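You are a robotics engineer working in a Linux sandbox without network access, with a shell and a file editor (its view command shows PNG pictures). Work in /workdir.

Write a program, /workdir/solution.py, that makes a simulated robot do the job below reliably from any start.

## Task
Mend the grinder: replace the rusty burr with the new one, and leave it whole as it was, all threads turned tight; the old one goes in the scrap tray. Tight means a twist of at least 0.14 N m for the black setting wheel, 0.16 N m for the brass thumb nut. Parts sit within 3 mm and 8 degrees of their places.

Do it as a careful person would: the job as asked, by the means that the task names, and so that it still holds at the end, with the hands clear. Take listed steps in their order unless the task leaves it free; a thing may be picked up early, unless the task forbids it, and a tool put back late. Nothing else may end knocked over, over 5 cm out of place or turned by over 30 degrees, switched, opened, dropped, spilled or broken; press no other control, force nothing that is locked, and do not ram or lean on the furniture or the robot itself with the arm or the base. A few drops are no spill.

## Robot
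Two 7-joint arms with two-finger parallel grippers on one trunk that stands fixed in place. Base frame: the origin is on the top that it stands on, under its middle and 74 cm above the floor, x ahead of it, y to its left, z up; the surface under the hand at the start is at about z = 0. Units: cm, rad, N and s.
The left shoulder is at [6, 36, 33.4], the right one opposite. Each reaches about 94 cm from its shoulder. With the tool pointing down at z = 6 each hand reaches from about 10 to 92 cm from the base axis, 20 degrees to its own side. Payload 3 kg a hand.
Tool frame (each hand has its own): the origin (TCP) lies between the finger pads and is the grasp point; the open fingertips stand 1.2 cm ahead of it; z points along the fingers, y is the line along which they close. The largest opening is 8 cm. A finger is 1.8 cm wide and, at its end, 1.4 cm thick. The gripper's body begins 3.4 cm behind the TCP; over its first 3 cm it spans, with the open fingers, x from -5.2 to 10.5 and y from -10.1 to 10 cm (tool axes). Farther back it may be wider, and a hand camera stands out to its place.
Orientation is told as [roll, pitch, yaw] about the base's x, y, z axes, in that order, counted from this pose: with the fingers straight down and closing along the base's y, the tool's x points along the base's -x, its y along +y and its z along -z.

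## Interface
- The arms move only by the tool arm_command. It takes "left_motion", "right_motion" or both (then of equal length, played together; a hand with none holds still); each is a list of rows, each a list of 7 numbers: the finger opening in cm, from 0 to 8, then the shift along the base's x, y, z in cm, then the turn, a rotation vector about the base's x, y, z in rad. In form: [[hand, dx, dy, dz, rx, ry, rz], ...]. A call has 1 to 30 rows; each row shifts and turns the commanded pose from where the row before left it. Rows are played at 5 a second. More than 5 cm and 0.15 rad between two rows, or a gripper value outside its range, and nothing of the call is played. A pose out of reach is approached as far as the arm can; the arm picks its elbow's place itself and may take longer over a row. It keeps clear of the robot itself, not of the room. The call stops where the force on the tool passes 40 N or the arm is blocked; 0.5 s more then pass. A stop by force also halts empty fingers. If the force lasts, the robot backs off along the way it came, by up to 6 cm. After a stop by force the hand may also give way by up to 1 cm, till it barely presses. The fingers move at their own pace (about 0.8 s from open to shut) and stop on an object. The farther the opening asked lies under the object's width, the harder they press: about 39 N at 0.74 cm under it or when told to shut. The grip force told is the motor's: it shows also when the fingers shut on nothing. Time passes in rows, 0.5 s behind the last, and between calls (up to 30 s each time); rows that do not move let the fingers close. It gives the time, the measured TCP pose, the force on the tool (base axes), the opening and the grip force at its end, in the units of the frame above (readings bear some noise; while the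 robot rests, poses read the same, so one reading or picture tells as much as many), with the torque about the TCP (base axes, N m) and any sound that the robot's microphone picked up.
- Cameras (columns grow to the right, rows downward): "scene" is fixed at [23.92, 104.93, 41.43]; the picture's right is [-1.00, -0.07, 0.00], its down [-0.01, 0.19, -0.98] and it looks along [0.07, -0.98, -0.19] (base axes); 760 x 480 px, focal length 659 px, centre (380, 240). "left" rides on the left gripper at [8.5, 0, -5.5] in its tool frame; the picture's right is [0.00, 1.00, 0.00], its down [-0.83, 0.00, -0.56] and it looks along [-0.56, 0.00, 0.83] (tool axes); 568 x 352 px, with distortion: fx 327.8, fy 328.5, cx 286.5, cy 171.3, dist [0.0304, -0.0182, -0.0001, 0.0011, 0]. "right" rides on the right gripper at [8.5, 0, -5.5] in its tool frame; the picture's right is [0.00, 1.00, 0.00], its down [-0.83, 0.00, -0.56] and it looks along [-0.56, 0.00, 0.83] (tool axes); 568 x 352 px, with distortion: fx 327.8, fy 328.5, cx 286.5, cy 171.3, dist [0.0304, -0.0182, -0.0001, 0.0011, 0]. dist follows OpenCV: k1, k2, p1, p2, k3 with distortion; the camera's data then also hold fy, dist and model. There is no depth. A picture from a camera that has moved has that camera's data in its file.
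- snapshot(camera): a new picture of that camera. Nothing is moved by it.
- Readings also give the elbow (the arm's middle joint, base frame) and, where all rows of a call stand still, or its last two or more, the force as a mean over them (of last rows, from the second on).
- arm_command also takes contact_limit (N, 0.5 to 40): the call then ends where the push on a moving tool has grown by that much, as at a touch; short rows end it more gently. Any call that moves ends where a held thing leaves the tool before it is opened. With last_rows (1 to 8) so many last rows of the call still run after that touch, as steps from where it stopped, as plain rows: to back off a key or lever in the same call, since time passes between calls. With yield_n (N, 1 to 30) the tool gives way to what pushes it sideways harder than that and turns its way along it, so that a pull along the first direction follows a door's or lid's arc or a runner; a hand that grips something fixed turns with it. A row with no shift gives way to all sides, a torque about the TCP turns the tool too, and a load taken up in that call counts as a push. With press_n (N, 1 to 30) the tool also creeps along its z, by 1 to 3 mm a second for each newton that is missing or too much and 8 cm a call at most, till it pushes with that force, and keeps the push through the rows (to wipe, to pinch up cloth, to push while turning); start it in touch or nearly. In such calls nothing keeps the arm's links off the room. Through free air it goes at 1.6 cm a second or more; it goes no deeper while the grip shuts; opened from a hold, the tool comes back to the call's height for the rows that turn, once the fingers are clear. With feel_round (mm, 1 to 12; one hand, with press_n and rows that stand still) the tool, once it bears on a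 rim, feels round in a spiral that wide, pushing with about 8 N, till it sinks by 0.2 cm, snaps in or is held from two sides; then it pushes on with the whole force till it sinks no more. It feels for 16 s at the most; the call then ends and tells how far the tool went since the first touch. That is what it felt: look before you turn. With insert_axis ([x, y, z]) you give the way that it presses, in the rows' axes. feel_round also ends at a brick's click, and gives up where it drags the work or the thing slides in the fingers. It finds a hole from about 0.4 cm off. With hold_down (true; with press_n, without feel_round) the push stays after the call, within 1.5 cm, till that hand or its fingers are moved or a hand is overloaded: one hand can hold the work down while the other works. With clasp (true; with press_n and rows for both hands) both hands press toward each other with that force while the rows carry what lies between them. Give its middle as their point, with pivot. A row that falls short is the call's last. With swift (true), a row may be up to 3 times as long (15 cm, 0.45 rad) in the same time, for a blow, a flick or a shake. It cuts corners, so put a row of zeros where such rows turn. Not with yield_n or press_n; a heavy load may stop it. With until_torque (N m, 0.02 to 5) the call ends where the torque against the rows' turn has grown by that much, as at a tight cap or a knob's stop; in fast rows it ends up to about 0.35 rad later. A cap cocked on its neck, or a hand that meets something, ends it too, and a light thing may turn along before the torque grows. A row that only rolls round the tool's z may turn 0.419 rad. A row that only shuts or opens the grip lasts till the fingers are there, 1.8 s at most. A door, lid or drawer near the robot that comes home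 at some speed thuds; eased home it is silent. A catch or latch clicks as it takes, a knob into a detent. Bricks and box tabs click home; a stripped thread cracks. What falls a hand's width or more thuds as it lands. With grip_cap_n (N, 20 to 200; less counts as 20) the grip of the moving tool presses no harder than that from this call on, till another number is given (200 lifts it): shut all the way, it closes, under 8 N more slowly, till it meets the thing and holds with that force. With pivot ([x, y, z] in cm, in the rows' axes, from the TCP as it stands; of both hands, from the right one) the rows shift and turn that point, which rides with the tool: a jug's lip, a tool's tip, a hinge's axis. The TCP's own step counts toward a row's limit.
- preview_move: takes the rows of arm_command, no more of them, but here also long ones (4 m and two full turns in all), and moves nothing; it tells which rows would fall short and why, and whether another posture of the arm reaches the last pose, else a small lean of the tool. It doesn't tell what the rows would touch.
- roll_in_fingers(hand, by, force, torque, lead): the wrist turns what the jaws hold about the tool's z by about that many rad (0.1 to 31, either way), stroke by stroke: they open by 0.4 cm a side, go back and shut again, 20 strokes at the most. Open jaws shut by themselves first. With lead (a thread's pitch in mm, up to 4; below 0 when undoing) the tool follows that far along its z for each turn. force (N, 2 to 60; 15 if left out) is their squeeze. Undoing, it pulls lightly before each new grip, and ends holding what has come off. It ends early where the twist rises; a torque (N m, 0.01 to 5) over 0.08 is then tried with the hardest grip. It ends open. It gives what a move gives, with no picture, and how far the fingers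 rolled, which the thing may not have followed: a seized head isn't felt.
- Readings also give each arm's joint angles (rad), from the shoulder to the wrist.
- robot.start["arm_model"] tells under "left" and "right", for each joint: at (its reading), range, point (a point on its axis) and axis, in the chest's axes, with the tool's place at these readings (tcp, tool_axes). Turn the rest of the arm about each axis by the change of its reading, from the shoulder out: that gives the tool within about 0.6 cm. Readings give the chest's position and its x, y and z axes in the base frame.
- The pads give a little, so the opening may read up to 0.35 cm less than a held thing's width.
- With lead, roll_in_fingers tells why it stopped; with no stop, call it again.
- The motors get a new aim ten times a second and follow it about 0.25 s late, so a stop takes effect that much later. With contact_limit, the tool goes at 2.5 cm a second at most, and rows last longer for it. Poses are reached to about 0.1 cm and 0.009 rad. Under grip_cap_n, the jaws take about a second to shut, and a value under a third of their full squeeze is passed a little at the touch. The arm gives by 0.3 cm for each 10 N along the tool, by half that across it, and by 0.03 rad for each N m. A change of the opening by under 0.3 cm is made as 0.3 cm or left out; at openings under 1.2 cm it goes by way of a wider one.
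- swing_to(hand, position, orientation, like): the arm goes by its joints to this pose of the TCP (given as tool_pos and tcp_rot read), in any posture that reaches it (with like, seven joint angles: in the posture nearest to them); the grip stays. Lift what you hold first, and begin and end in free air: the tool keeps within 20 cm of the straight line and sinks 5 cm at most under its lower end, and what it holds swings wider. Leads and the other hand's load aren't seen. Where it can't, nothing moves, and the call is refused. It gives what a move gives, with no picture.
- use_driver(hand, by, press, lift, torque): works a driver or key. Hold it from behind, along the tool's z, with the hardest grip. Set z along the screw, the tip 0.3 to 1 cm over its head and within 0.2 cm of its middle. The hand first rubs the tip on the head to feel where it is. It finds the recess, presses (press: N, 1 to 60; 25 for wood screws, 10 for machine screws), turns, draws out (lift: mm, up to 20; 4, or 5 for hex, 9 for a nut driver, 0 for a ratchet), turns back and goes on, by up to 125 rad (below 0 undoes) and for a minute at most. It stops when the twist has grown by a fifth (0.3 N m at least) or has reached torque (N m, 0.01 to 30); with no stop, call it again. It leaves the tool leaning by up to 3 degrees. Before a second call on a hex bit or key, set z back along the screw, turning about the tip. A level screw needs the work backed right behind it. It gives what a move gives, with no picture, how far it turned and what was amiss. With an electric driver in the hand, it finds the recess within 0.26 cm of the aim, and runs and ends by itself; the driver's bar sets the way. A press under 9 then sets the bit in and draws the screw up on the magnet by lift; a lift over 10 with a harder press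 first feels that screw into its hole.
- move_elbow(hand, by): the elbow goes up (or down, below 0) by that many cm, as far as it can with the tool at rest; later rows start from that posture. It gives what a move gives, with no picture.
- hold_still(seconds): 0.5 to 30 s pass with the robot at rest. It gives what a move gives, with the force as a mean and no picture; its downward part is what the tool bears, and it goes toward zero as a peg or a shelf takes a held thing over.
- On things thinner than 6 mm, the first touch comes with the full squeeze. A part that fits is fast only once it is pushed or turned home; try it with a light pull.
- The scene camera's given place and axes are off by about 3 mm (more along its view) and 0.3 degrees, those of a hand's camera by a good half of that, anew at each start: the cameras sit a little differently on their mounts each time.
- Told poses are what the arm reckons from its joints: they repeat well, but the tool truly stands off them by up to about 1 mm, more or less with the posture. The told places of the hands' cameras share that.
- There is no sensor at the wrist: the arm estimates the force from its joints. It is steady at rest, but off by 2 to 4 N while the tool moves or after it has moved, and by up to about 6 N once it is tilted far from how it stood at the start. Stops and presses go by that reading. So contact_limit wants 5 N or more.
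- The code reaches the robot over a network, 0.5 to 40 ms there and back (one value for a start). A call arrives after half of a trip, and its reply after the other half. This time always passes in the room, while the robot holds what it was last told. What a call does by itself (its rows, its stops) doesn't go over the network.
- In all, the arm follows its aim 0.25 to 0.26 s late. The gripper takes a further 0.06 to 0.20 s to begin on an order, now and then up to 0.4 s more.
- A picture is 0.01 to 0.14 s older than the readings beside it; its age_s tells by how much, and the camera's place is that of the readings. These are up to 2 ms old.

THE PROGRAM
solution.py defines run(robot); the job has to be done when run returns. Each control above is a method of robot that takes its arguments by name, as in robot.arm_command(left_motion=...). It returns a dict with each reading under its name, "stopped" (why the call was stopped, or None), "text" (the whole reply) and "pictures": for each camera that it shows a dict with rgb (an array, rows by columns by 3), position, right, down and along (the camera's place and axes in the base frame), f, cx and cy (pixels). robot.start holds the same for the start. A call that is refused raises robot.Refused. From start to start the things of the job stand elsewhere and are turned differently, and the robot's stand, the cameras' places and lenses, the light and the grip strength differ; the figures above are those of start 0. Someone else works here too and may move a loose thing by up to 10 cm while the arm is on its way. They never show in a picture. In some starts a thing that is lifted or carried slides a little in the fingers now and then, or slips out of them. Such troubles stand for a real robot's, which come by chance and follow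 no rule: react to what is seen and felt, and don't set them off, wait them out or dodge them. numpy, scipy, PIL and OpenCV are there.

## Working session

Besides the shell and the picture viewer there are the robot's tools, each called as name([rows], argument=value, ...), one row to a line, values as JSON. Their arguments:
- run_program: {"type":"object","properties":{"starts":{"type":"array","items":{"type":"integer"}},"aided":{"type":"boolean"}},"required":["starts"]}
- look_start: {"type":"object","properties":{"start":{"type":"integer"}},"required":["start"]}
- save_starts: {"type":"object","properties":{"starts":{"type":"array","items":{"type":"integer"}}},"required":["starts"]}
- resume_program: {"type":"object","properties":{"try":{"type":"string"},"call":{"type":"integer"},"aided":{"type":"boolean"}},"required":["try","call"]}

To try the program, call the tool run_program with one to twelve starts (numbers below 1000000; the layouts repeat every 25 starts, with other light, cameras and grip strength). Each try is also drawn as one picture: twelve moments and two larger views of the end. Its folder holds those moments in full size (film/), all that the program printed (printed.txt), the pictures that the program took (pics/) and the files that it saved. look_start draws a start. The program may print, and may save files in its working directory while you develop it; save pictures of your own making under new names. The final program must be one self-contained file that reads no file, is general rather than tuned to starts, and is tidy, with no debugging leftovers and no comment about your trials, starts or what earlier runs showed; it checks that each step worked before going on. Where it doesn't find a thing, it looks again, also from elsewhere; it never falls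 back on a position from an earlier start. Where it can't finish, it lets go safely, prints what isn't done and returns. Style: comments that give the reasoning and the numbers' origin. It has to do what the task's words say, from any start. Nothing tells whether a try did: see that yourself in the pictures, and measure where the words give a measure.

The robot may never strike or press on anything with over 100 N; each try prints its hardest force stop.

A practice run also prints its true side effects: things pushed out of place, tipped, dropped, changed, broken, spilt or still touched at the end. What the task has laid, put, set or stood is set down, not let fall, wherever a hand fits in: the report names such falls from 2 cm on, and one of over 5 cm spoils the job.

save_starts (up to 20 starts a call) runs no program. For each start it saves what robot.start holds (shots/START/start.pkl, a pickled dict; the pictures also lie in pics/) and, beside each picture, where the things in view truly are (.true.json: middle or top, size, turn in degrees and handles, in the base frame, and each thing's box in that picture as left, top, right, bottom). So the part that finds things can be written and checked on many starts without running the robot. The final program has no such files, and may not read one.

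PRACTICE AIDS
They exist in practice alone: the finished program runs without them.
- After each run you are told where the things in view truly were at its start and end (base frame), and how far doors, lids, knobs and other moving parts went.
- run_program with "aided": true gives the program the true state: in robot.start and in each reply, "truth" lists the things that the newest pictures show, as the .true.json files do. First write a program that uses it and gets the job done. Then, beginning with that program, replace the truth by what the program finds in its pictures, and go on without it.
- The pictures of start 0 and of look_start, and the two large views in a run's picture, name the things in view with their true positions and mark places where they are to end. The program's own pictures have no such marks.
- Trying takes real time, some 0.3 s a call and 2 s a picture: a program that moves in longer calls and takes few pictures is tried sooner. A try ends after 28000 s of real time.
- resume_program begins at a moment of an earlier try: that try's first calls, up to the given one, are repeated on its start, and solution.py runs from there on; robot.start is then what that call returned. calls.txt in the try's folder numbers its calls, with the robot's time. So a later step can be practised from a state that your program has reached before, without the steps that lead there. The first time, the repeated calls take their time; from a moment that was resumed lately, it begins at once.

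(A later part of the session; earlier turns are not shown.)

```bash
cd /workdir; sed -n 1,430p dev/src/e_job.py
```

```text
# ------------------------------------------------------------------------------------------------
# The job
# ------------------------------------------------------------------------------------------------

YAWS = np.arange(24) * TURN / 24
STRAIGHT_DOWN = np.radians(34)  # the lean at which a hand's camera looks straight down
SLIDE = 2.0  # the farthest that a part can slide down the fingers and still be held
TRIES = 16  # for bringing one part to one place; relays and rightings count too
SEEN = 0.4  # edges suit the right pose by 0.45 to 0.8, and bare table by under 0.35
LUMP = 0.5  # a part scores 0.6 or more as a lump, the table's grain and other things' edges under 0.4
KNOWN = 0.58  # edges and colour together, of a part that is searched for
FOUND = 0.95  # find() gives a thing over 1.0 in its right place, and under 0.9 elsewhere


class Job:
    def __init__(self, robot):
        self.robot = robot
        self.arms = [Arm(robot, 'left'), Arm(robot, 'right')]
        self.grinder, self.tray, self.board = Thing('grinder', BODY), Thing('scrap tray', TRAY), Thing('board', BOARD)
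        self.parts = make_parts()
        self.nut, self.crank, self.wheel, self.hopper, self.rusty, self.new = self.parts
        self.table = None
        self.missing = []  # things that are to be searched for
        self.bumps = []  # spots on which the part in hand has touched down too early
        self.working = None  # the arm that is out over the table
        self.mechanic = None  # the arm that works on the stack from above

    def steps(self):
        stack = [self.nut, self.crank, self.wheel, self.hopper]
        yield 'find the things', self.survey
        for part in stack:
            yield f'take off the {part.name}', lambda part=part: self.bring(part, self.table_poses)
        yield 'put the rusty burr in the tray', lambda: self.bring(self.rusty, self.tray_poses)
        for part in [self.new] + stack[::-1]:
            yield f'put on the {part.name}' + ' tight' * (part.pitch > 0), lambda part=part: self.bring(part, self.shaft_poses)
        yield 'check the work', self.check

    def other(self, arm):
        return self.arms[arm is self.arms[0]]

    # -- where things are

    def restack(self):
        """Make the grinder's shape carry the parts that are on it, and give those their places."""
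        self.grinder.shape = BODY
        for part in self.parts:
            if part.mounted:
                self.grinder.shape = self.grinder.shape.carrying(part.shape, part.seat + part.rise)
                if self.grinder.place is not None:
                    part.stand(self.grinder.place + (part.seat + part.rise) * UP, self.grinder.yaw)

    def things(self, *but):
        """What is known to stand about."""
        away = self.missing + [arm.load for arm in self.arms]
        loose = [part for part in self.parts if not part.mounted and part not in away]
        return [thing for thing in (self.grinder, self.tray, self.board, *loose)
                if thing.place is not None and thing not in but]

    def on_floor(self, spots):
        """The spots, each at the level of what stands there."""
        spots = spots * [1, 1, 0]
        for thing, half, level in ((self.board, 4.6, 0.6), (self.tray, 5.2, 0.4), (self.grinder, 5.5, 7.04)):
            spots[np.abs((spots - thing.place) @ thing.turn)[:, :2].max(1) < half, 2] = level
        return spots

    def clutter(self, *but):
        """Points on all that stands about."""
        return np.vstack([thing.world(thing.shape.cloud) for thing in self.things(*but)] + [self.table.walls])

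    def room(self, arm, opening, *but, load=None):
        balls = np.vstack([np.pad(self.clutter(*but, load), ((0, 0), (0, 1))), trunk_balls(arm, self.other(arm))])
        return Room(arm, balls, opening, load)

    # -- moving about

    def travel(self, arm, goal):
        """Take the hand to a pose by a short way that is clear; False if there is none."""
        arm.raise_elbow()
        route = Route(arm, self.room(arm, arm.span if arm.load else arm.opening, load=arm.load), goal)
        for corners in itertools.chain(itertools.islice(route.plain(), 8), itertools.islice(route.winding(), 3)):
            legs = [arm.arc(a, b) for a, b in zip(corners, corners[1:]) if not a.near(b)]
            if legs and not arm.can_play(sum(legs, [])):
                continue
            for leg in legs:
                if not arm.play(leg):
                    raise Lost(f'the {arm.side} arm met something on its way')
                arm.raise_elbow()
            return True
        return False

    def travel_to_best(self, arm, poses, rise):
        """Go to above the first of the poses that can be reached, and give that pose."""
        for pose in poses[:12]:
            above = pose.at_height(rise(pose.tcp[2]))
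            if self.travel(arm, above) and arm.can_play(arm.line(pose, 3.0)):
                return pose
        raise NoWay(f'the {arm.side} arm finds no way there')

    def swing(self, arm, stations):
        """Take an empty hand, high up, through stations given as bearing and reach from its shoulder."""
        for bearing, reach in stations:
            if not self.travel(arm, arm.from_polar(reach, bearing, HIGH + 2, bearing)):
                raise Stuck(f'the {arm.side} arm cannot swing round')

    def rest(self, arm):
        """Swing an arm round, folded, and unfold it with its back to the grinder.

        The shoulder is much broader than deep, so that leaves the other hand the most room.
        """
        away = arm.outward * np.clip(np.pi + arm.outward * arm.bearing(self.grinder.place), 1.6, 2.4)
        ahead = -0.25 * arm.outward
        if abs(arm.reading('joint angles')[2]) > TURN / 4:  # the shoulder has its back to the hand, and would run out of range
            self.swing(arm, [(ahead, 60)])
            arm.stretch_out(ahead, HIGH + 2)
        self.swing(arm, [(ahead, 30), (away, 30)])
        arm.stretch_out(away, HIGH + 2)

    def use(self, arm):
        if arm is not self.working:
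            self.rest(self.working)
            self.swing(arm, [(arm.bearing(arm.tcp), 30), (-0.25 * arm.outward, 30)])
            self.working = arm

    # -- choosing how to hold and where to put

    @staticmethod
    def ranked(arm, rated):
        """The usable ones of (merit, pose) pairs, best first.

        Less turning of the wrist breaks ties, and a pose at which something has gone wrong loses ground.
        """
        doubts = lambda pose: sum(apart(pose.tcp, bad.tcp) < 2 and abs(pose.yaw - bad.yaw) < 0.4 for bad in arm.mishaps)
        rated = [(merit - 0.15 * abs(pose.yaw - arm.pose.yaw) - doubts(pose), pose) for merit, pose in rated if merit > -np.inf]
        return [pose for _, pose in sorted(rated, key=lambda pair: -pair[0])]

    def stroke(self, arm, part):
        """The longest range of yaws through which the hand can turn a threaded part."""
        room = self.room(arm, part.opening, self.grinder)
        tcp = self.grinder.place + (part.seat + part.grip) * UP
        yaws = arm.middle_yaw(tcp) + np.linspace(-2.5, 2.5, 51)
        runs, count = ndimage.label([room.clearance(Pose(tcp, yaw)) > 1.0 for yaw in yaws])
        if not count:
            raise NoWay(f'there is no room to turn the {part.name}')
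        return yaws[runs == np.argmax(np.bincount(runs)[1:]) + 1][[0, -1]]

    def rate_grasps(self, arm, part, for_shaft):
        """(merit, pose) pairs for gripping a part; for_shaft, only in ways with which it can go on there."""
        if part.mounted and part.pitch:  # best at the beginning of a stroke
            return [(-yaw, Pose(part.place + part.grip * UP, yaw)) for yaw in np.linspace(*self.stroke(arm, part), 5)]
        under = self.grinder if part.mounted else self.board if apart(part.place, self.board.place) < 7 else None
        # The palm would meet the shaft's top, so a burr goes on and off it in a leaning hand.
        # Otherwise the hand leans only to keep away from something close by.
        leans = [part.lean] if part.mounted or for_shaft else [0.0, -0.3, 0.4, 0.8]
        rated = [] if part.fallen else self.rate_upright(arm, part, self.room(arm, part.opening, part, under), leans)
        if for_shaft:
            at_shaft = None
            for index, (merit, pose) in enumerate(rated):
                if part.holds or at_shaft is None:
                    part.hold(pose)
                    at_shaft = max(merit for merit, _ in self.rate_shaft(arm, part))
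                rated[index] = min(merit, at_shaft) + 0.5 * merit, pose
        elif not rated and not part.mounted:
            rated = [(merit - 4, pose) for merit, pose in self.rate_anyhow(arm, part, self.room(arm, part.opening, under))]
        return rated

    @staticmethod
    def rate_upright(arm, part, room, leans):
        """Grasps of an upright part about its axis."""
        rated = []
        for lean, hold in itertools.product(leans, part.holds or YAWS):
            on_board = 0.3 < part.place[2] < 1  # which has a rim
            height = max(part.grip, hand_depth(Pose(UP, 0.0, lean).turn[2]) + 0.25 * on_board)
            pose = arm.make_pose(part.place + height * UP, part.yaw - hold, lean)
            merit = room.merit(pose) - (3 + 2 * abs(lean)) * (lean != leans[0])
            if part.shape is CRANK:  # best squarely across the bar, with the knob away from the camera
                merit -= 4 * abs(wrap(hold, np.pi)) + 3 * (np.cos(hold) < 0)
            if merit > -np.inf:
                rated.append((merit, pose))
        return rated

    @staticmethod
    def rate_anyhow(arm, part, room, quarters=range(4), skews=(0.0, -0.25, 0.25, -0.5, 0.5)):
        """Grasps of a part as it lies, rated by how far leaning the other way then raises it.

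        Gripped across its axis it goes from its side to upright, or from upside down to its side.
        Gripped by its ends it stays as it lies, but can be taken out of a tight place.
        """
        x, y, z = part.turn[:, 2]
        floor = part.world(part.shape.extremes)[:, 2].min()
        rated = []
        for quarter, askew in itertools.product(quarters, skews):
            yaw = np.arctan2(y, x) + quarter * TURN / 4 + askew
            handles = part.handles if quarter % 2 == 0 or abs(z) > 0.95 else [part.shape.corners[0].mean(0) * UP]
            for handle, lean in itertools.product(handles, np.linspace(*LEANS, 19)):
                turn = Pose(UP, yaw, lean).turn
                tcp = part.world(handle) - 0.4 * turn[:, 2]  # toward the fingertips, where the hand is freer to lean
                lift = max(floor + hand_depth(turn[2]) + 0.15 * (floor > 0.3) - tcp[2], 0)
                pose = arm.make_pose(tcp + lift * UP, yaw, lean)
                merit = room.merit(pose) if lift < 0.35 else -np.inf
                if merit > -np.inf:
                    part.hold(pose)
                    merit -= 8 * max(landing_leans(part)[1][0], 0.2) + 0.5 * abs(lean - 0.3) + 4 * abs(askew) * (abs(z) < 0.95)
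                    rated.append((merit, pose))
        return rated

    def seated(self, arm, part, yaw, height):
        """The pose in which the hand holds a part upright on the shaft's line, at that height."""
        lean = part.upright_lean()
        if part.holds:  # the part's own yaw counts, so the hand's follows from it
            ahead = Pose(UP, 0.0, lean).turn @ part.in_hand[1][:, 0]
            yaw = self.grinder.yaw - np.arctan2(ahead[1], ahead[0])
        return arm.make_pose(self.grinder.place + height * UP - Pose(UP, yaw, lean).turn @ part.in_hand[0], yaw, lean)

    def rate_shaft(self, arm, part):
        room = self.room(arm, part.width + 1, self.grinder, load=part)
        poses = [self.seated(arm, part, yaw, part.seat + part.entry) for yaw in ([0.0] if part.holds else YAWS)]
        return [(min(room.merit(pose), room.merit(pose.shifted((SHAFT_TOP - part.seat - 6) * UP)) if part.lean else np.inf), pose)
                for pose in poses]

    def shaft_poses(self, arm, part):
        return self.ranked(arm, self.rate_shaft(arm, part))

    @staticmethod
    def landing(arm, part, spot, yaw, lean):
        """The pose in which the held part, or else the hand, just comes down to a spot."""
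        turn = Pose(UP, yaw, lean).turn
        offset = np.append(turn[:2] @ part.in_hand[0], -max(part.depth(turn[2]), hand_depth(turn[2])))
        return arm.make_pose(spot - offset, yaw, lean)

    def tray_poses(self, arm, part):
        """A leaning hand is low at its back; so near the rim it leans less, and the burr rocks upright."""
        room = self.room(arm, part.width + 1, load=part)
        rated = []
        for lean in {round(np.clip(part.upright_lean(), 0, most), 2) for most in (0.0, 0.3, 0.55)}:
            for yaw in self.tray.yaw + YAWS:
                pose = self.landing(arm, part, self.tray.place + 0.4 * UP, yaw, lean)
                rated.append((room.merit(pose) + lean, pose))
        return self.ranked(arm, rated)

    def table_poses(self, arm, part, heir=None):
        """Poses that stand a part on free table near the grinder, where the heir can take it up for the shaft."""
        heir = heir or (self.mechanic if not part.lean else arm)
        spots = self.table.cells[ndimage.binary_erosion(self.table.top, iterations=4)]
        away = lambda point: np.hypot(*(spots - point).T[:2])
        scores = 0.5 * np.minimum(self.table.gap(spots), 14) - 0.25 * np.maximum(away(self.grinder.place), 19)
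        scores -= 0.2 * np.maximum(20 - spots[:, 0], 0)  # the nooks between the robot's feet are near the table's edge
        for user in {arm, heir}:
            scores -= 0.4 * np.maximum(np.abs(away(user.shoulder) - 50) - 12, 0)
        # The gripper is 21 cm long: count room up to 11 cm from all that stands about, and 14 from the robot.
        bounds = [(thing.world(thing.shape.cloud.mean(0)), np.ptp(thing.shape.cloud[:, 0]) / 2, 11) for thing in self.things(part)]
        bounds += [(np.zeros(3), 7, 14)] + [(user.shoulder, 11, 14) for user in self.arms] + [(spot, 2, 2) for spot in self.bumps]
        for middle, radius, plenty in bounds:
            scores += np.where(away(middle) > radius + 5, 0.4 * np.minimum(away(middle) - radius, plenty), -np.inf)
        room, heirs_room = self.room(arm, part.opening, load=part), self.room(heir, part.opening, part)
        leans = np.unique(landing_leans(part)[0][:3 if part.tumbled else 1])
        retraced = heir is arm and abs(part.lean - leans[0]) < 0.1 and not part.tumbled  # taken up as it is put down
        rated, good = [], 0
        for index, lean in itertools.product(peaks(scores, spots, 70, 4.0), leans):
            poses = [self.landing(arm, part, spots[index], yaw, lean) for yaw in YAWS]
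            handles = spots[index] + [pose.turn @ part.in_hand[1] @ part.handles[0] for pose in poses]  # the crank's is far out
            poses = self.ranked(arm, [(room.merit(pose), pose) for pose, gap in zip(poses, self.table.gap(handles)) if gap > 4])
            for _ in range(2 if retraced else 4):
                if poses:
                    outlook = 0.0 if retraced else self.outlook(heir, heirs_room, part, poses[0])
                    rated.append((scores[index] + room.merit(poses[0]) + outlook, poses[0]))
                    good += outlook > -4
                    poses = [pose for pose in poses if abs(pose.yaw - poses[0].yaw) > 0.7]
            if good >= 12 * len(leans) or len(rated) >= 150:
                break
        return self.ranked(arm, rated)

    def outlook(self, arm, room, part, pose):
        """How upright a part that is let go of at a pose ends, and how well an arm could take it up.

        The third best grasp counts, as the robot may refuse some.
        """
        part = replace(part)
        part.follow(pose)
        bonus = 8 * part.tumbled - 3 * part.tilt  # less can be asked of a part that has fallen
        part.come_to_rest(part.place * [1, 1, 0])
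        if part.fallen:
            rated = [(merit - 4, pose) for merit, pose in self.rate_anyhow(arm, part, room, (0, 2), (0.0,))]
        else:
            rated = self.rate_upright(arm, part, room, [part.lean])
        return sorted([-25.0] * 3 + [merit for merit, _ in rated])[-3] + bonus - 6 * part.tilt

    def choose(self, part, goal, barred):
        """The arm that takes a part on, its grasps, and where it puts the part.

        If no arm reaches both the part and the goal, one stands it down for the other;
        and a fallen part is stood up first.
        """
        first = self.working if part.lean else self.mechanic
        arms = sorted(self.arms, key=lambda arm: arm is not first)
        for arm in arms if not part.fallen else ():
            if (arm, 'take') in barred or (arm, 'put') in barred or (goal == self.shaft_poses and not part.lean and arm is not first):
                continue
            grasps = self.ranked(arm, self.rate_grasps(arm, part, goal == self.shaft_poses))
            if grasps:
                part.hold(grasps[0])
                if goal(arm, part):
                    return arm, grasps, goal
        rated = {arm: self.rate_grasps(arm, part, False) for arm in arms if (arm, 'take') not in barred}
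        if any(rated.values()):
            arm = max(rated, key=lambda arm: max([-np.inf] + [merit for merit, _ in rated[arm]]) + 3 * (arm is first))
            turn = Pose(UP, 0.0, part.lean).turn
            part.in_hand = -part.grip * turn[2], turn.T  # as it will be held once it stands elsewhere
            heirs = [heir for heir in arms[::-1] if (heir, 'put') not in barred and goal(heir, replace(part, tumbled=False))]
            heir = self.mechanic if self.mechanic in heirs or not heirs else heirs[0]
            return arm, self.ranked(arm, rated[arm]), lambda *how: self.table_poses(*how, heir)
        raise Stuck(f'no hand can get at the {part.name}')

    # -- taking and putting

    def bring(self, part, goal):
        """Take a part from wherever it is to the goal, starting afresh when something is amiss."""
        barred = set()  # what the robot has refused, though the rough model of the arms allows it
        for arm in self.arms:
            arm.mishaps = []
        for _ in range(TRIES):
            try:
                self.recover(barred)
                if self.is_at(part, goal):
                    return
                arm, grasps, target = self.choose(part, goal, barred)
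                self.use(arm)
                self.take(arm, part, grasps)
                barred -= {(arm, 'take') for arm in self.arms}
                if target == self.shaft_poses:
                    return self.put_on_shaft(arm, part)
                self.set_down(arm, part, target)
            except Lost as trouble:
                print(f'Trying again: {trouble}.')
                self.working.mishaps.append(self.working.pose)
                if isinstance(trouble, NoWay):
                    barred.add((self.working, 'put' if self.working.load else 'take'))
                elif trouble.thing and trouble.thing not in self.missing:
                    self.missing.append(trouble.thing)
        raise Stuck(f'the {part.name} did not get there in {TRIES} tries')

    def is_at(self, part, goal):
        """Whether a part, as last seen, stands on the table or lies in the tray, if that is the goal."""
        if part.mounted or goal == self.shaft_poses:
            return False
        level = self.on_floor(part.place[None])[0, 2]
        return level == 0.4 if goal == self.tray_poses else level < 1 and not part.fallen

    def recover(self, barred):
        """Stand down what the hand still holds, and search for what is missing."""
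        arm = self.working
        self.stand_down(arm, self.other(arm) if (arm, 'put') in barred else None)
        if self.missing:
            self.withdraw(arm)
        while self.missing:
            self.search(self.missing[-1])
            self.missing.pop()

    def withdraw(self, arm):
        """Open the fingers and lift them over the parts on the table, or over the stack if they are at it."""
        arm.open(min(max(arm.opening, arm.reading('width') + 1.0, 4.0), 8.0))
        at_shaft = self.grinder.place is not None and apart(arm.tcp, self.grinder.place) < 8 and arm.tcp[2] > self.hopper.seat
        arm.move(arm.pose.at_height(max(arm.pose.tcp[2], SHAFT_TOP + 4.2 if at_shaft else 9.0)), 1.5)

    def stand_down(self, arm, heir=None):
        if arm.load:
            self.draw_off(arm)
            self.set_down(arm, arm.load, lambda *how: self.table_poses(*how, heir))

    def reach_for(self, arm, part, grasps):
        """Bring the open fingers round a part.  It may be moved at any time, so look till the last."""
        arm.open(part.opening)
        watched = self.grinder if part.mounted else part
        grasp = self.travel_to_best(arm, grasps, lambda z: max(z + 4, SHAFT_TOP + 4.2) if part.mounted else z + 6)
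        place, turn = part.place, part.turn
        for rise in (arm.pose.tcp[2] - grasp.tcp[2], 0.0):
            if not rise and not arm.move(pose, 0.5, contact_limit=8) and arm.tcp[2] > pose.tcp[2] + 0.15:
                raise Lost(f'the fingers met something on their way to the {part.name}', part)
            if rise or not part.fallen:  # the fingers may hide a part that lies, and it need not be gripped exactly
                self.see(arm, watched)
            swing = Rotation.from_matrix(part.turn @ turn.T).as_rotvec()[2] * (not part.round)
            pose = Pose(part.place + turn_about(UP, swing) @ (grasp.tcp - place), grasp.yaw + swing, grasp.lean).at_height(grasp.tcp[2])
            if apart(pose.tcp, grasp.tcp) > 1.0 or abs(swing) > 0.25:
                raise Lost(f'the {part.name} has moved')
            if rise:
                arm.move(pose.shifted(rise * UP))
        arm.settle(pose)

    def take(self, arm, part, grasps):
        self.reach_for(arm, part, grasps)
        part.hold(arm)
        if part.mounted and part.pitch:
            self.unscrew(arm, part)
        else:
            arm.grip(part)
        arm.load = part
        part.hold(arm)
        if not part.tumbled:
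            part.in_hand[0][1] = 0.0  # the fingers have centred it
        part.mounted = False
        self.restack()
        if self.by_shaft(part):  # also one that has fallen onto it
            self.draw_off(arm)
        else:
            arm.shift(3 * UP)

    def by_shaft(self, part):
        """Whether a part is so near the shaft's line that it may be round it; the hopper's foot is 3.8 cm wide inside."""
        return apart(part.place, self.grinder.place) < 2.5

    def draw_off(self, arm):
        """Lift the load till it is clear of the shaft, gently, for the grinder stands loose."""
        arm.load.follow(arm)
        rise = SHAFT_TOP + SLIDE - arm.load.place[2]
        if rise <= 0 or not self.by_shaft(arm.load):
            return
        start = arm.pose
        for count in range(1, 13):
            if arm.move(arm.pose.at_height(start.tcp[2] + rise), 0.5, contact_limit=10):
                return
            # A hole that is a millimetre off catches under the shaft's square: back off and try beside, in a spiral.
            arm.move(start.shifted(0.045 * np.sqrt(count) * heading(2.4 * count)).at_height(arm.tcp[2] - 0.3))
        raise Stuck(f'the {arm.load.name} sticks on the shaft')

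    def set_down(self, arm, part, goal):
        pose = self.travel_to_best(arm, goal(arm, part), lambda z: z + 5)
        if goal == self.tray_poses:
            place = self.tray.place
            self.see(arm, self.tray)
            if apart(place, self.tray.place) > 1.0:
                pose = self.travel_to_best(arm, goal(arm, part), lambda z: z + 5)
```

```bash
cd /workdir; sed -n 430,847p dev/src/e_job.py
```

```text
                pose = self.travel_to_best(arm, goal(arm, part), lambda z: z + 5)
        arm.move(pose.shifted(SLIDE * UP))
        # Go down by feel, if need be till the fingers touch; a stop well above the floor is tried again.
        up = pose.turn[2]
        beyond = max(part.depth(up) - hand_depth(up) + 0.4, 0.0)
        for _ in range(2):
            arm.move(pose.shifted(-beyond * UP), 0.2, contact_limit=6)
            early = arm.tcp[2] - pose.tcp[2]
            if early < 0.4:
                break
        if early > 1.0:  # it has slid far down the fingers, or something lies there: allow for both
            part.in_hand[0][:] -= early * up
            self.bumps.append(pose.tcp)
            arm.shift(4 * UP)
            raise Lost(f'the {part.name} touches down too early')
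        self.bumps = []
        part.follow(arm)
        arm.release()
        arm.shift(6 * UP)
        part.come_to_rest(self.on_floor(part.place[None])[0])
        if part.tumbled:
            raise Lost(f'the {part.name} needs a fresh look', part)
        self.see(arm, part)

    def put_on_shaft(self, arm, part):
        self.travel_to_best(arm, self.shaft_poses(arm, part), lambda z: z + SHAFT_TOP + SLIDE - part.seat - part.entry)
        for _ in range(3):
            self.line_up(arm, part)
            if self.push_home(arm, part):
                break
            self.draw_off(arm)
        else:
            raise Lost(f'the {part.name} does not go on the shaft', part)
        part.follow(arm)
        if part is self.wheel and part.place[2] < part.seat + part.entry / 2:
            part.turn_over()
            part.hold(arm)
            raise Lost('the setting wheel slides over its thread, so it is upside down')
        arm.release()
        part.mounted, part.rise = True, part.entry
        self.restack()
        if part.pitch:
            self.screw_down(arm, part)
        self.withdraw(arm)

    def line_up(self, arm, part):
        """Hold the load's hole 0.5 cm over the shaft, judging both in the same picture."""
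        for gap in (0.9, 0.5):
            self.see_load(arm, part)
            goal = self.seated(arm, part, arm.pose.yaw, SHAFT_TOP + gap)
            if apart(goal.tcp, arm.tcp) > 2.0:
                raise Lost('the grinder has moved', self.grinder)
            arm.settle(Pose(goal.tcp, arm.pose.yaw + wrap(goal.yaw - arm.pose.yaw), goal.lean))

    def push_home(self, arm, part):
        """Lower the load along the shaft by feel; True once it is at its height."""
        part.follow(arm)
        home = arm.tcp[2] - (part.place[2] - self.grinder.place[2] - part.seat - part.entry)
        tip = home + SHAFT_TOP - part.seat - part.entry
        for _ in range(4):
            # Short rows where it may touch, at the tip and at its seat: a stop comes 0.25 s late.
            heights = [arm.pose.tcp[2]]
            while heights[-1] > home - 0.35:
                heights.append(heights[-1] - (0.4 if home + 0.9 < heights[-1] < tip - 0.5 else 0.15))
            arm.play([arm.pose.at_height(z) for z in heights], contact_limit=6)
            if arm.tcp[2] < home + 0.3:
                return True
            arm.feel_down(3 if part.lean else 2, 6)
            if arm.tcp[2] < home + 0.15:
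                return True
        return False

    # -- threads

    def turning_range(self, arm, part):
        """The yaws between which the open hand, now round the part, can really roll."""
        ends = []
        for end in self.stroke(arm, part):
            while abs(end - arm.pose.yaw) > 0.2 and not arm.can_play(arm.line(Pose(arm.pose.tcp, end), 3.0)):
                end -= 0.2 * np.sign(end - arm.pose.yaw)
            ends.append(end)
        if ends[1] - ends[0] < 0.8:
            raise NoWay(f'there is no room to turn the {part.name}')
        return ends

    def unscrew(self, arm, part):
        """Turn a part off its thread, stroke by stroke, and end holding it."""
        first, last = self.turning_range(arm, part)
        thread = part.entry / part.pitch * TURN
        base, turned = arm.pose.tcp[2] - part.rise, thread * part.rise / part.entry
        height = lambda angle: base + part.entry * min(angle / thread, 1.0)
        while turned < 2.5 * thread:
            arm.open(part.width + 1.0)
            arm.roll(first)
            arm.grip(part)
            turned += last - first
            arm.roll(last, height(turned) - arm.pose.tcp[2])
            part.rise = height(turned) - base
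            if turned > thread:
                # A 0.3 cm pull meets 7 N or more while the thread holds (the arm's give), else none.
                pull, z = arm.reading('ft_force')[2], arm.tcp[2]
                arm.shift(0.3 * UP)
                if pull - arm.reading('ft_force')[2] < 4.5 and arm.tcp[2] > z + 0.15:
                    part.place = np.append(part.place[:2], arm.tcp[2] - part.grip)
                    return
                arm.shift(-0.3 * UP)
        raise Stuck(f'the {part.name} does not come off its thread')

    def twist(self, arm, part, angle, squeeze, drop=0.0):
        """Turn a part on by an angle and give the twist at the end.

        The arm's estimate of the twist is off by up to 0.2 N m, but by the same amount as long as
        it rests; so the reading after the fingers have let go is taken from the one before.
        """
        arm.grip(part, squeeze)
        arm.roll(arm.pose.yaw - angle, -drop)
        loaded = arm.reading('moment')[2]
        arm.open(part.width + 1.0)
        return loaded - arm.reading('moment')[2]

    def screw_down(self, arm, part):
        self.see(arm, self.grinder)
        home = self.grinder.place + (part.seat + part.grip) * UP
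        arm.settle(Pose(home + part.rise * UP, arm.pose.yaw))
        last, first = self.turning_range(arm, part)
        thread = part.entry / part.pitch * TURN
        turned, twists = thread * (1 - part.rise / part.entry), []
        # A reading of the twist scatters by 0.06 N m, so ask for two that lie well over the mark.
        while sum(twist > (1.5 if len(twists) < 14 else 1.25) * part.tight for twist in twists) < 2:
            if turned > 2 * thread or len(twists) > 30:
                raise Lost(f'the {part.name} does not come tight on its thread')
            # Long strokes till a turn and a half before the seat, then shorter ones; the shortest once it resists.
            angle = 0.25 if twists else min(max(thread - 1.5 * TURN - turned, 1.2), first - last)
            if arm.pose.yaw - angle < last - 0.01:
                arm.roll(first)
            turned += angle
            drop = arm.pose.tcp[2] - home[2] - part.entry * max(0.9 - turned / thread, 0.0)
            twist = self.twist(arm, part, angle, part.squeeze if len(twists) < 7 else 60.0, drop)
            if twists or twist > 0.11:
                twists.append(twist)
            if len(twists) > 3 and np.mean(twists[-3:]) < 0.06:
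                twists = []  # a false alarm: it runs freely
        part.rise = 0.0
        self.restack()
        print(f'The {part.name} is tight, at {max(twists):.2f} N m.')

    # -- looking

    def see(self, arm, thing, view=None):
        """Look at a thing from where the hand is, and set its place right."""
        view, place, turn = view or arm.look(), thing.place, thing.turn
        others = self.things(thing)
        if arm.load:
            arm.load.follow(arm)
            others.append(arm.load)
        slack = slack_of(1.0, 0.0 if thing.round else 0.15)
        starts = [(place + shift, turn) for shift in grid((0, 0), 1.0, 0.5)]  # small rims are only met from close by
        if fit(thing, [view], slack, others) < SEEN and fit_best(thing, [view], starts, slack / 2, others) < SEEN:
            thing.place, thing.turn = place, turn
            raise Lost(f'the {thing.name} is not where it was', thing)
        self.restack()

    def see_load(self, arm, part):
        """Set right where the part sits in the fingers, and where the grinder stands under it."""
        view = arm.look()
        part.follow(arm)
        place, (x, y, _) = part.place, arm.turn.T
        # It cannot move sideways between the fingers; but it seems to, by as much as the camera sits off its told place.
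        sideways = 0.05 if arm is self.mechanic else 0.35
        slack = np.array([[*0.5 * x, 0, 0, 0], [*sideways * y, 0, 0, 0], *slack_of(0.0, 0.0 if part.round else 0.2)])
        tipping = 0.08 * np.append(np.cross(y, place - arm.tcp), y)
        # One picture cannot tell a slide along the fingers from one across them: a part that has slid is gripped anew.
        if fit(part, [view], np.vstack([slack, tipping])) < SEEN or np.linalg.norm(np.cross(part.place - place, y)) > 0.25:
            raise Lost(f'the {part.name} has slid in the fingers')
        part.follow(arm)
        fit(part, [view], slack)
        part.hold(arm)
        self.see(arm, self.grinder, view)

    def look_at(self, arm, point, distance, lean, swing=0.0):
        """A list of one picture with the point in its middle, or of none if the hand cannot get there."""
        room = self.room(arm, arm.opening)
        # The camera's place and line of sight in the tool's axes, from the task.
        target = np.array([8.5, 0, -5.5]) + distance * np.array([-0.56, 0, 0.83])
        rated = []
        for yaw, less in itertools.product(YAWS, (0.0, 0.3, -0.3)):
            pose = arm.make_pose(point - Pose(UP, yaw, lean - less).turn @ target, yaw, lean - less)
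            rated.append((room.merit(pose) - 5 * abs(less) - 0.7 * abs(abs(pose.yaw - arm.pose.yaw) - swing), pose))
        return next(([arm.look()] for pose in self.ranked(arm, rated)[:4] if self.travel(arm, pose)), [])

    def overviews(self, arm, near):
        """Pictures from above, one by one: of a place, and then of the table round it."""
        rings = near + np.vstack([circle(20, 0, count=8), circle(42, 0, count=12)])
        for station in (near, near, *rings[self.table.gap(rings) > 2]):
            yield from self.look_at(arm, station, 38, STRAIGHT_DOWN, 1.2 * (station is near))

    def search(self, thing):
        """Find a thing that has been moved or has fallen, with one hand's camera and then the other's."""
        if thing in self.parts and thing.mounted:
            thing = self.grinder
        near = thing.place * [1, 1, 0]
        if thing in self.parts and self.by_shaft(thing) and self.is_on_shaft(thing):
            return
        for arm in (self.working, self.other(self.working)):
            self.use(arm)
            if (self.search_part if thing in self.parts else self.search_stand)(arm, thing, near):
                return
        raise Stuck(f'the {thing.name} is nowhere to be seen')

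    def is_on_shaft(self, part):
        """Whether a part that slipped over the shaft has slid down it; the hand is still above."""
        view = self.working.look()
        part.stand(self.grinder.place + (part.seat + part.entry) * UP, part.yaw)
        edges = fit(part, [view], slack_of(0.15, 0.0 if part.round else 0.3, 0.3), [self.grinder])
        part.mounted, part.rise = edges > SEEN + 0.1 and colour_share(part, [view]) > 0.3, part.entry
        self.restack()
        return part.mounted

    def search_stand(self, arm, thing, near):
        """Find the grinder, the tray or the board; each looks alike from four sides."""
        yaw = thing.yaw
        views = []
        for view in self.overviews(arm, near):
            views.append(view)
            if find(thing, views, grid(near, 14, 1.5), level_turns(TURN / 4), self.things(thing)) > FOUND:
                thing.stand(thing.place, yaw + wrap(thing.yaw - yaw, TURN / 4))
                self.restack()
                return True
            thing.stand(near, yaw)
        return False

    def lumps(self, part, views, spots):
        """How much the pictures suggest that a part lies on each of the spots."""
        known = [other for other in self.parts if other.mounted or other in self.things(part)]
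        middles, found, seen = spots + 0.43 * part.width * UP, 0.0, 0.1
        for view in views:
            scores, shown = lump_scores(view, middles, part, known)
            shown *= ~view.hidden(middles, [self.grinder]) & ~self.table.hides(view.camera()[0], middles)
            found, seen = found + shown * scores, seen + shown
        return found / seen

    def search_part(self, arm, part, near):
        """Find a loose part: go over each lump on the table that is no known thing, and see if it is that."""
        spots = grid(near, 60, 0.5)
        beside = np.abs((spots - self.grinder.place) @ self.grinder.turn)[:, :2].max(1)
        possible = (self.table.gap(spots) > 0.5) & (np.abs(beside - 6) > 0.8)  # not in a wall, nor on the grinder's edge
        for post, radius in [(np.zeros(3), 5)] + [(other.shoulder, 9) for other in self.arms]:
            possible &= np.hypot(*(spots - post).T[:2]) > radius
        spots, views = self.on_floor(spots[possible]), []
        for view in self.overviews(arm, near):
            views.append(view)
            scores = self.lumps(part, views, spots)
            for spot in [spots[index] for index in peaks(scores, spots, 2, part.width) if scores[index] > LUMP]:
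                close = sum((self.look_at(arm, spot + UP, 18, lean) or self.look_at(arm, spot + UP, 27, lean)
                             for lean in (STRAIGHT_DOWN, 0.0)), [])
                about = np.linalg.norm(spots - spot, axis=1) < 0.7 * part.width
                again = self.lumps(part, close + views[-1:], spots[about])
                if close and again.max() > LUMP and self.identify(part, close, spots[about][np.argmax(again)]):
                    return True
                spots = spots[~about]
        return False

    def identify(self, part, views, spot):
        """Whether the lump on a spot is that part; if so, note how it lies."""
        for view in views:
            view.blank_edges(self.things(part))
        trial = replace(part)
        propped = np.linalg.norm(self.clutter(part) - spot, axis=1).min() < np.ptp(part.shape.cloud[:, 0])
        edges = recognise(trial, views, spot, self.things(part, self.tray, self.board), bool(propped))
        if edges < SEEN or edges + 0.3 * colour_share(trial, views) < KNOWN:
            return False
        if part is self.wheel and trial.turn[:, 2] @ part.turn[:, 2] < 0:
            trial.turn_over()  # its faces look alike, so they are taken to point as they last did
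        if part is self.hopper and not trial.fallen:  # only its bridge shows its yaw, and that looks alike from both ends
            spins = [(trial.place, turn_about(UP, part.yaw + angle)) for angle in np.linspace(-1.5, 1.5, 21)]
            fit_best(trial, views, spins, slack_of(0.02, 0.1))
        part.place, part.turn = trial.place, trial.turn
        return True

    def survey(self):
        """Photograph the table with both hands from high up, and from further stations till all is found."""
        for arm in self.arms:
            arm.opening = 8.0
            arm.move(arm.pose.at_height(HIGH))
        stations = [(30, 24, HIGH, 0.15, 0.17), (26, 15, 40, 0.0, STRAIGHT_DOWN),  # x, y, z, yaw and lean of the left hand
                    (38, 30, HIGH, 0.6, 0.4), (40, 16, HIGH, -0.3, 0.3), (30, 18, 40, 0.4, 0.4)]
        views = []
        for count, (x, y, z, yaw, lean) in enumerate(stations):
            for arm in sorted(self.arms, key=lambda arm: -arm.outward * arm.tcp[1]):  # the one with the freer way first
                arm.play(arm.arc(arm.pose, Pose(np.array([x, arm.outward * y, z], float), arm.outward * yaw, lean)))
            views += [arm.look() for arm in self.arms]
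            if count and self.read_survey(views) and (not self.missing or count == len(stations) - 1):
                break
        else:
            raise Stuck('the grinder, the tray and the board of spares do not all show')
        # Turning the hand needs the arm half stretched, so the one farther from the grinder works on it.
        self.mechanic = min(self.arms, key=lambda arm: abs(apart(arm.shoulder, self.grinder.place) - 56))
        self.rest(self.other(self.mechanic))
        self.working = self.mechanic
        if not self.calibrate(self.mechanic):
            self.search(self.grinder)
            self.use(self.mechanic)
            if not self.calibrate(self.mechanic):
                raise Stuck('the grinder does not show where it was found')

    def read_survey(self, views):
        """Place the things by the pictures; True if the three large ones show well."""
        self.table = Table(views)
        stands = self.grinder, self.tray, self.board
        self.grinder.shape = BODY.carrying(HOPPER, self.hopper.seat).carrying(NUT, self.nut.seat)
        merits = [find(thing, views, self.table.places(2), level_turns(TURN / 4), stands[:count])
                  for count, thing in enumerate(stands)]
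        self.restack()
        self.find_crank_side(views)
        on_board = [(place, np.eye(3)) for place in grid(self.board.place, 4.2, 0.7, 0.6)]
        self.missing = [self.new] * int(fit_best(self.new, views, on_board, slack_of(0.6), [self.grinder]) < SEEN)
        self.table.wall_in(self.things(), [(0, 0)] + [arm.shoulder for arm in self.arms])
        return min(merits) > FOUND

    def find_crank_side(self, views):
        """The body looks alike from four sides; its yaw is to be that of the side with the crank."""
        poses = [(self.grinder.place, turn @ self.grinder.turn) for turn in level_turns(TURN, TURN / 4)]
        fit_best(self.grinder, views, poses, slack_of(0.2, 0.03))
        self.restack()

    def calibrate(self, arm):
        """Look at the grinder from all round; True if the views agree, which they do only with the camera's true mount."""
        first, last = self.stroke(arm, self.nut)
        views = []
        for z, share in ((27, 0.75), (27, 0.25), (21, 1.0), (21, 0.5), (21, 0.0)):
            if self.travel(arm, Pose(self.grinder.place + z * UP, first + share * (last - first))):
                views.append(arm.look())
        for size in (1.0, 0.3):
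            if not views or fit(self.grinder, views, slack_of(size, size / 5), learn_mount=True) < SEEN - 0.1 * size:
                arm.mount[:] = 0.0
                return False
        self.restack()
        return True

    def inspect(self, arm):
        """Look the stack over from two sides, and give the angle by which the crank is out of line."""
        arm.open(8.0)
        views = sum((self.look_at(arm, self.wheel.place, 24, 0.0, swing) for swing in (0.0, 1.5)), [])
        if fit(self.grinder, views, slack_of(0.3, 0.05)) < SEEN:
            raise Stuck('the grinder does not look whole')
        stack = [part for part in self.parts if part.mounted]
        self.grinder.shape = BODY  # its yaw is to come from the body alone
        fit(self.grinder, views, slack_of(0.05, 0.04), stack)
        self.restack()
        for part in (self.hopper, self.nut, self.crank):  # the burr and the wheel lie hidden under these
            quality = fit(part, views, slack_of(0.02, 0.0 if part.round else 0.2, 0.4), stack)
            if quality < SEEN or abs(part.place[2] - part.seat) > 0.3:  # the task allows 3 mm
                raise Stuck(f'the {part.name} does not sit in its place')
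        askew = wrap(self.crank.yaw - self.grinder.yaw)
        self.restack()
        return askew

    def straighten_crank(self, arm, askew):
        """Ease the nut, so that the crank lies loose but still level; turn it back; tighten again."""
        crank = replace(self.crank, turn=turn_about(UP, askew) @ self.crank.turn)
        room = self.room(arm, self.nut.opening, self.grinder)
        # The farther out it is held, the finer it can be turned: by the knob if there is room, else across the bar.
        poses = [arm.make_pose(crank.world(crank.handles[0]), yaw) for yaw in YAWS]
        poses += [arm.make_pose(crank.world(np.array([x, 0, crank.grip])), crank.yaw + hold) for x in (2.6, 3.5, 4.4) for hold in (0, np.pi)]
        poses = self.ranked(arm, [(room.merit(pose) + 2 * apart(pose.tcp, crank.place), pose) for pose in poses])
        if not poses:
            raise NoWay('there is no room to turn the crank')
        self.reach_for(arm, self.nut, self.ranked(arm, self.rate_grasps(arm, self.nut, False))[:4])
        self.twist(arm, self.nut, -0.8, self.nut.squeeze)  # the twist builds up over the last 0.5 to 0.8 rad
        try:
            self.withdraw(arm)
            pose = self.travel_to_best(arm, poses, lambda z: SHAFT_TOP + 4.5)
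            arm.settle(pose)
            arm.grip(crank if apart(pose.tcp, crank.place) > 5 else replace(crank, width=1.28), 20.0)
            back = 0.02 - askew  # a degree too far, as tightening takes that back
            arm.settle(Pose(crank.place + turn_about(UP, back) @ (pose.tcp - crank.place), pose.yaw + back))
        finally:
            self.withdraw(arm)
            self.reach_for(arm, self.nut, self.ranked(arm, self.rate_grasps(arm, self.nut, False)))
            self.screw_down(arm, self.nut)
            self.withdraw(arm)

    def check(self):
        """The crank's square hole has 6 degrees of play, and the nut may drag it through that as it comes down."""
        arm = self.mechanic
        self.use(arm)
        for tries_left in range(4, -1, -1):
            askew = self.inspect(arm)
            if abs(askew) * self.crank.handles[0][0] < 0.3:  # even the knob is within the task's 3 mm
                return
            if tries_left:
                self.straighten_crank(arm, askew)
        raise Stuck(f'the crank stays {abs(np.degrees(askew)):.0f} degrees out of line')

    def let_go(self):
        """Leave things safe: stand down whatever is held, if need be right below, and lift the hands clear."""
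        def lower(arm):
            if arm.load:
                arm.move(arm.pose.at_height(1.5), 0.4, contact_limit=6)

        for arm, action in itertools.product(self.arms, (self.stand_down, lower, self.withdraw)):
            try:
                action(arm)
            except (Lost, Stuck, self.robot.Refused) as trouble:
                print(f'While letting go: {trouble}.')


def run(robot):
    job = Job(robot)
    steps = list(job.steps())
    for done, (_, step) in enumerate(steps):
        try:
            step()
        except Exception as trouble:  # whatever it is, nothing is to be left hanging in the fingers
            job.let_go()
            print(f'Stopped: {trouble}.  Not done: ' + '; '.join(name for name, _ in steps[done:]) + '.')
            return
    print('The grinder is mended.')
```

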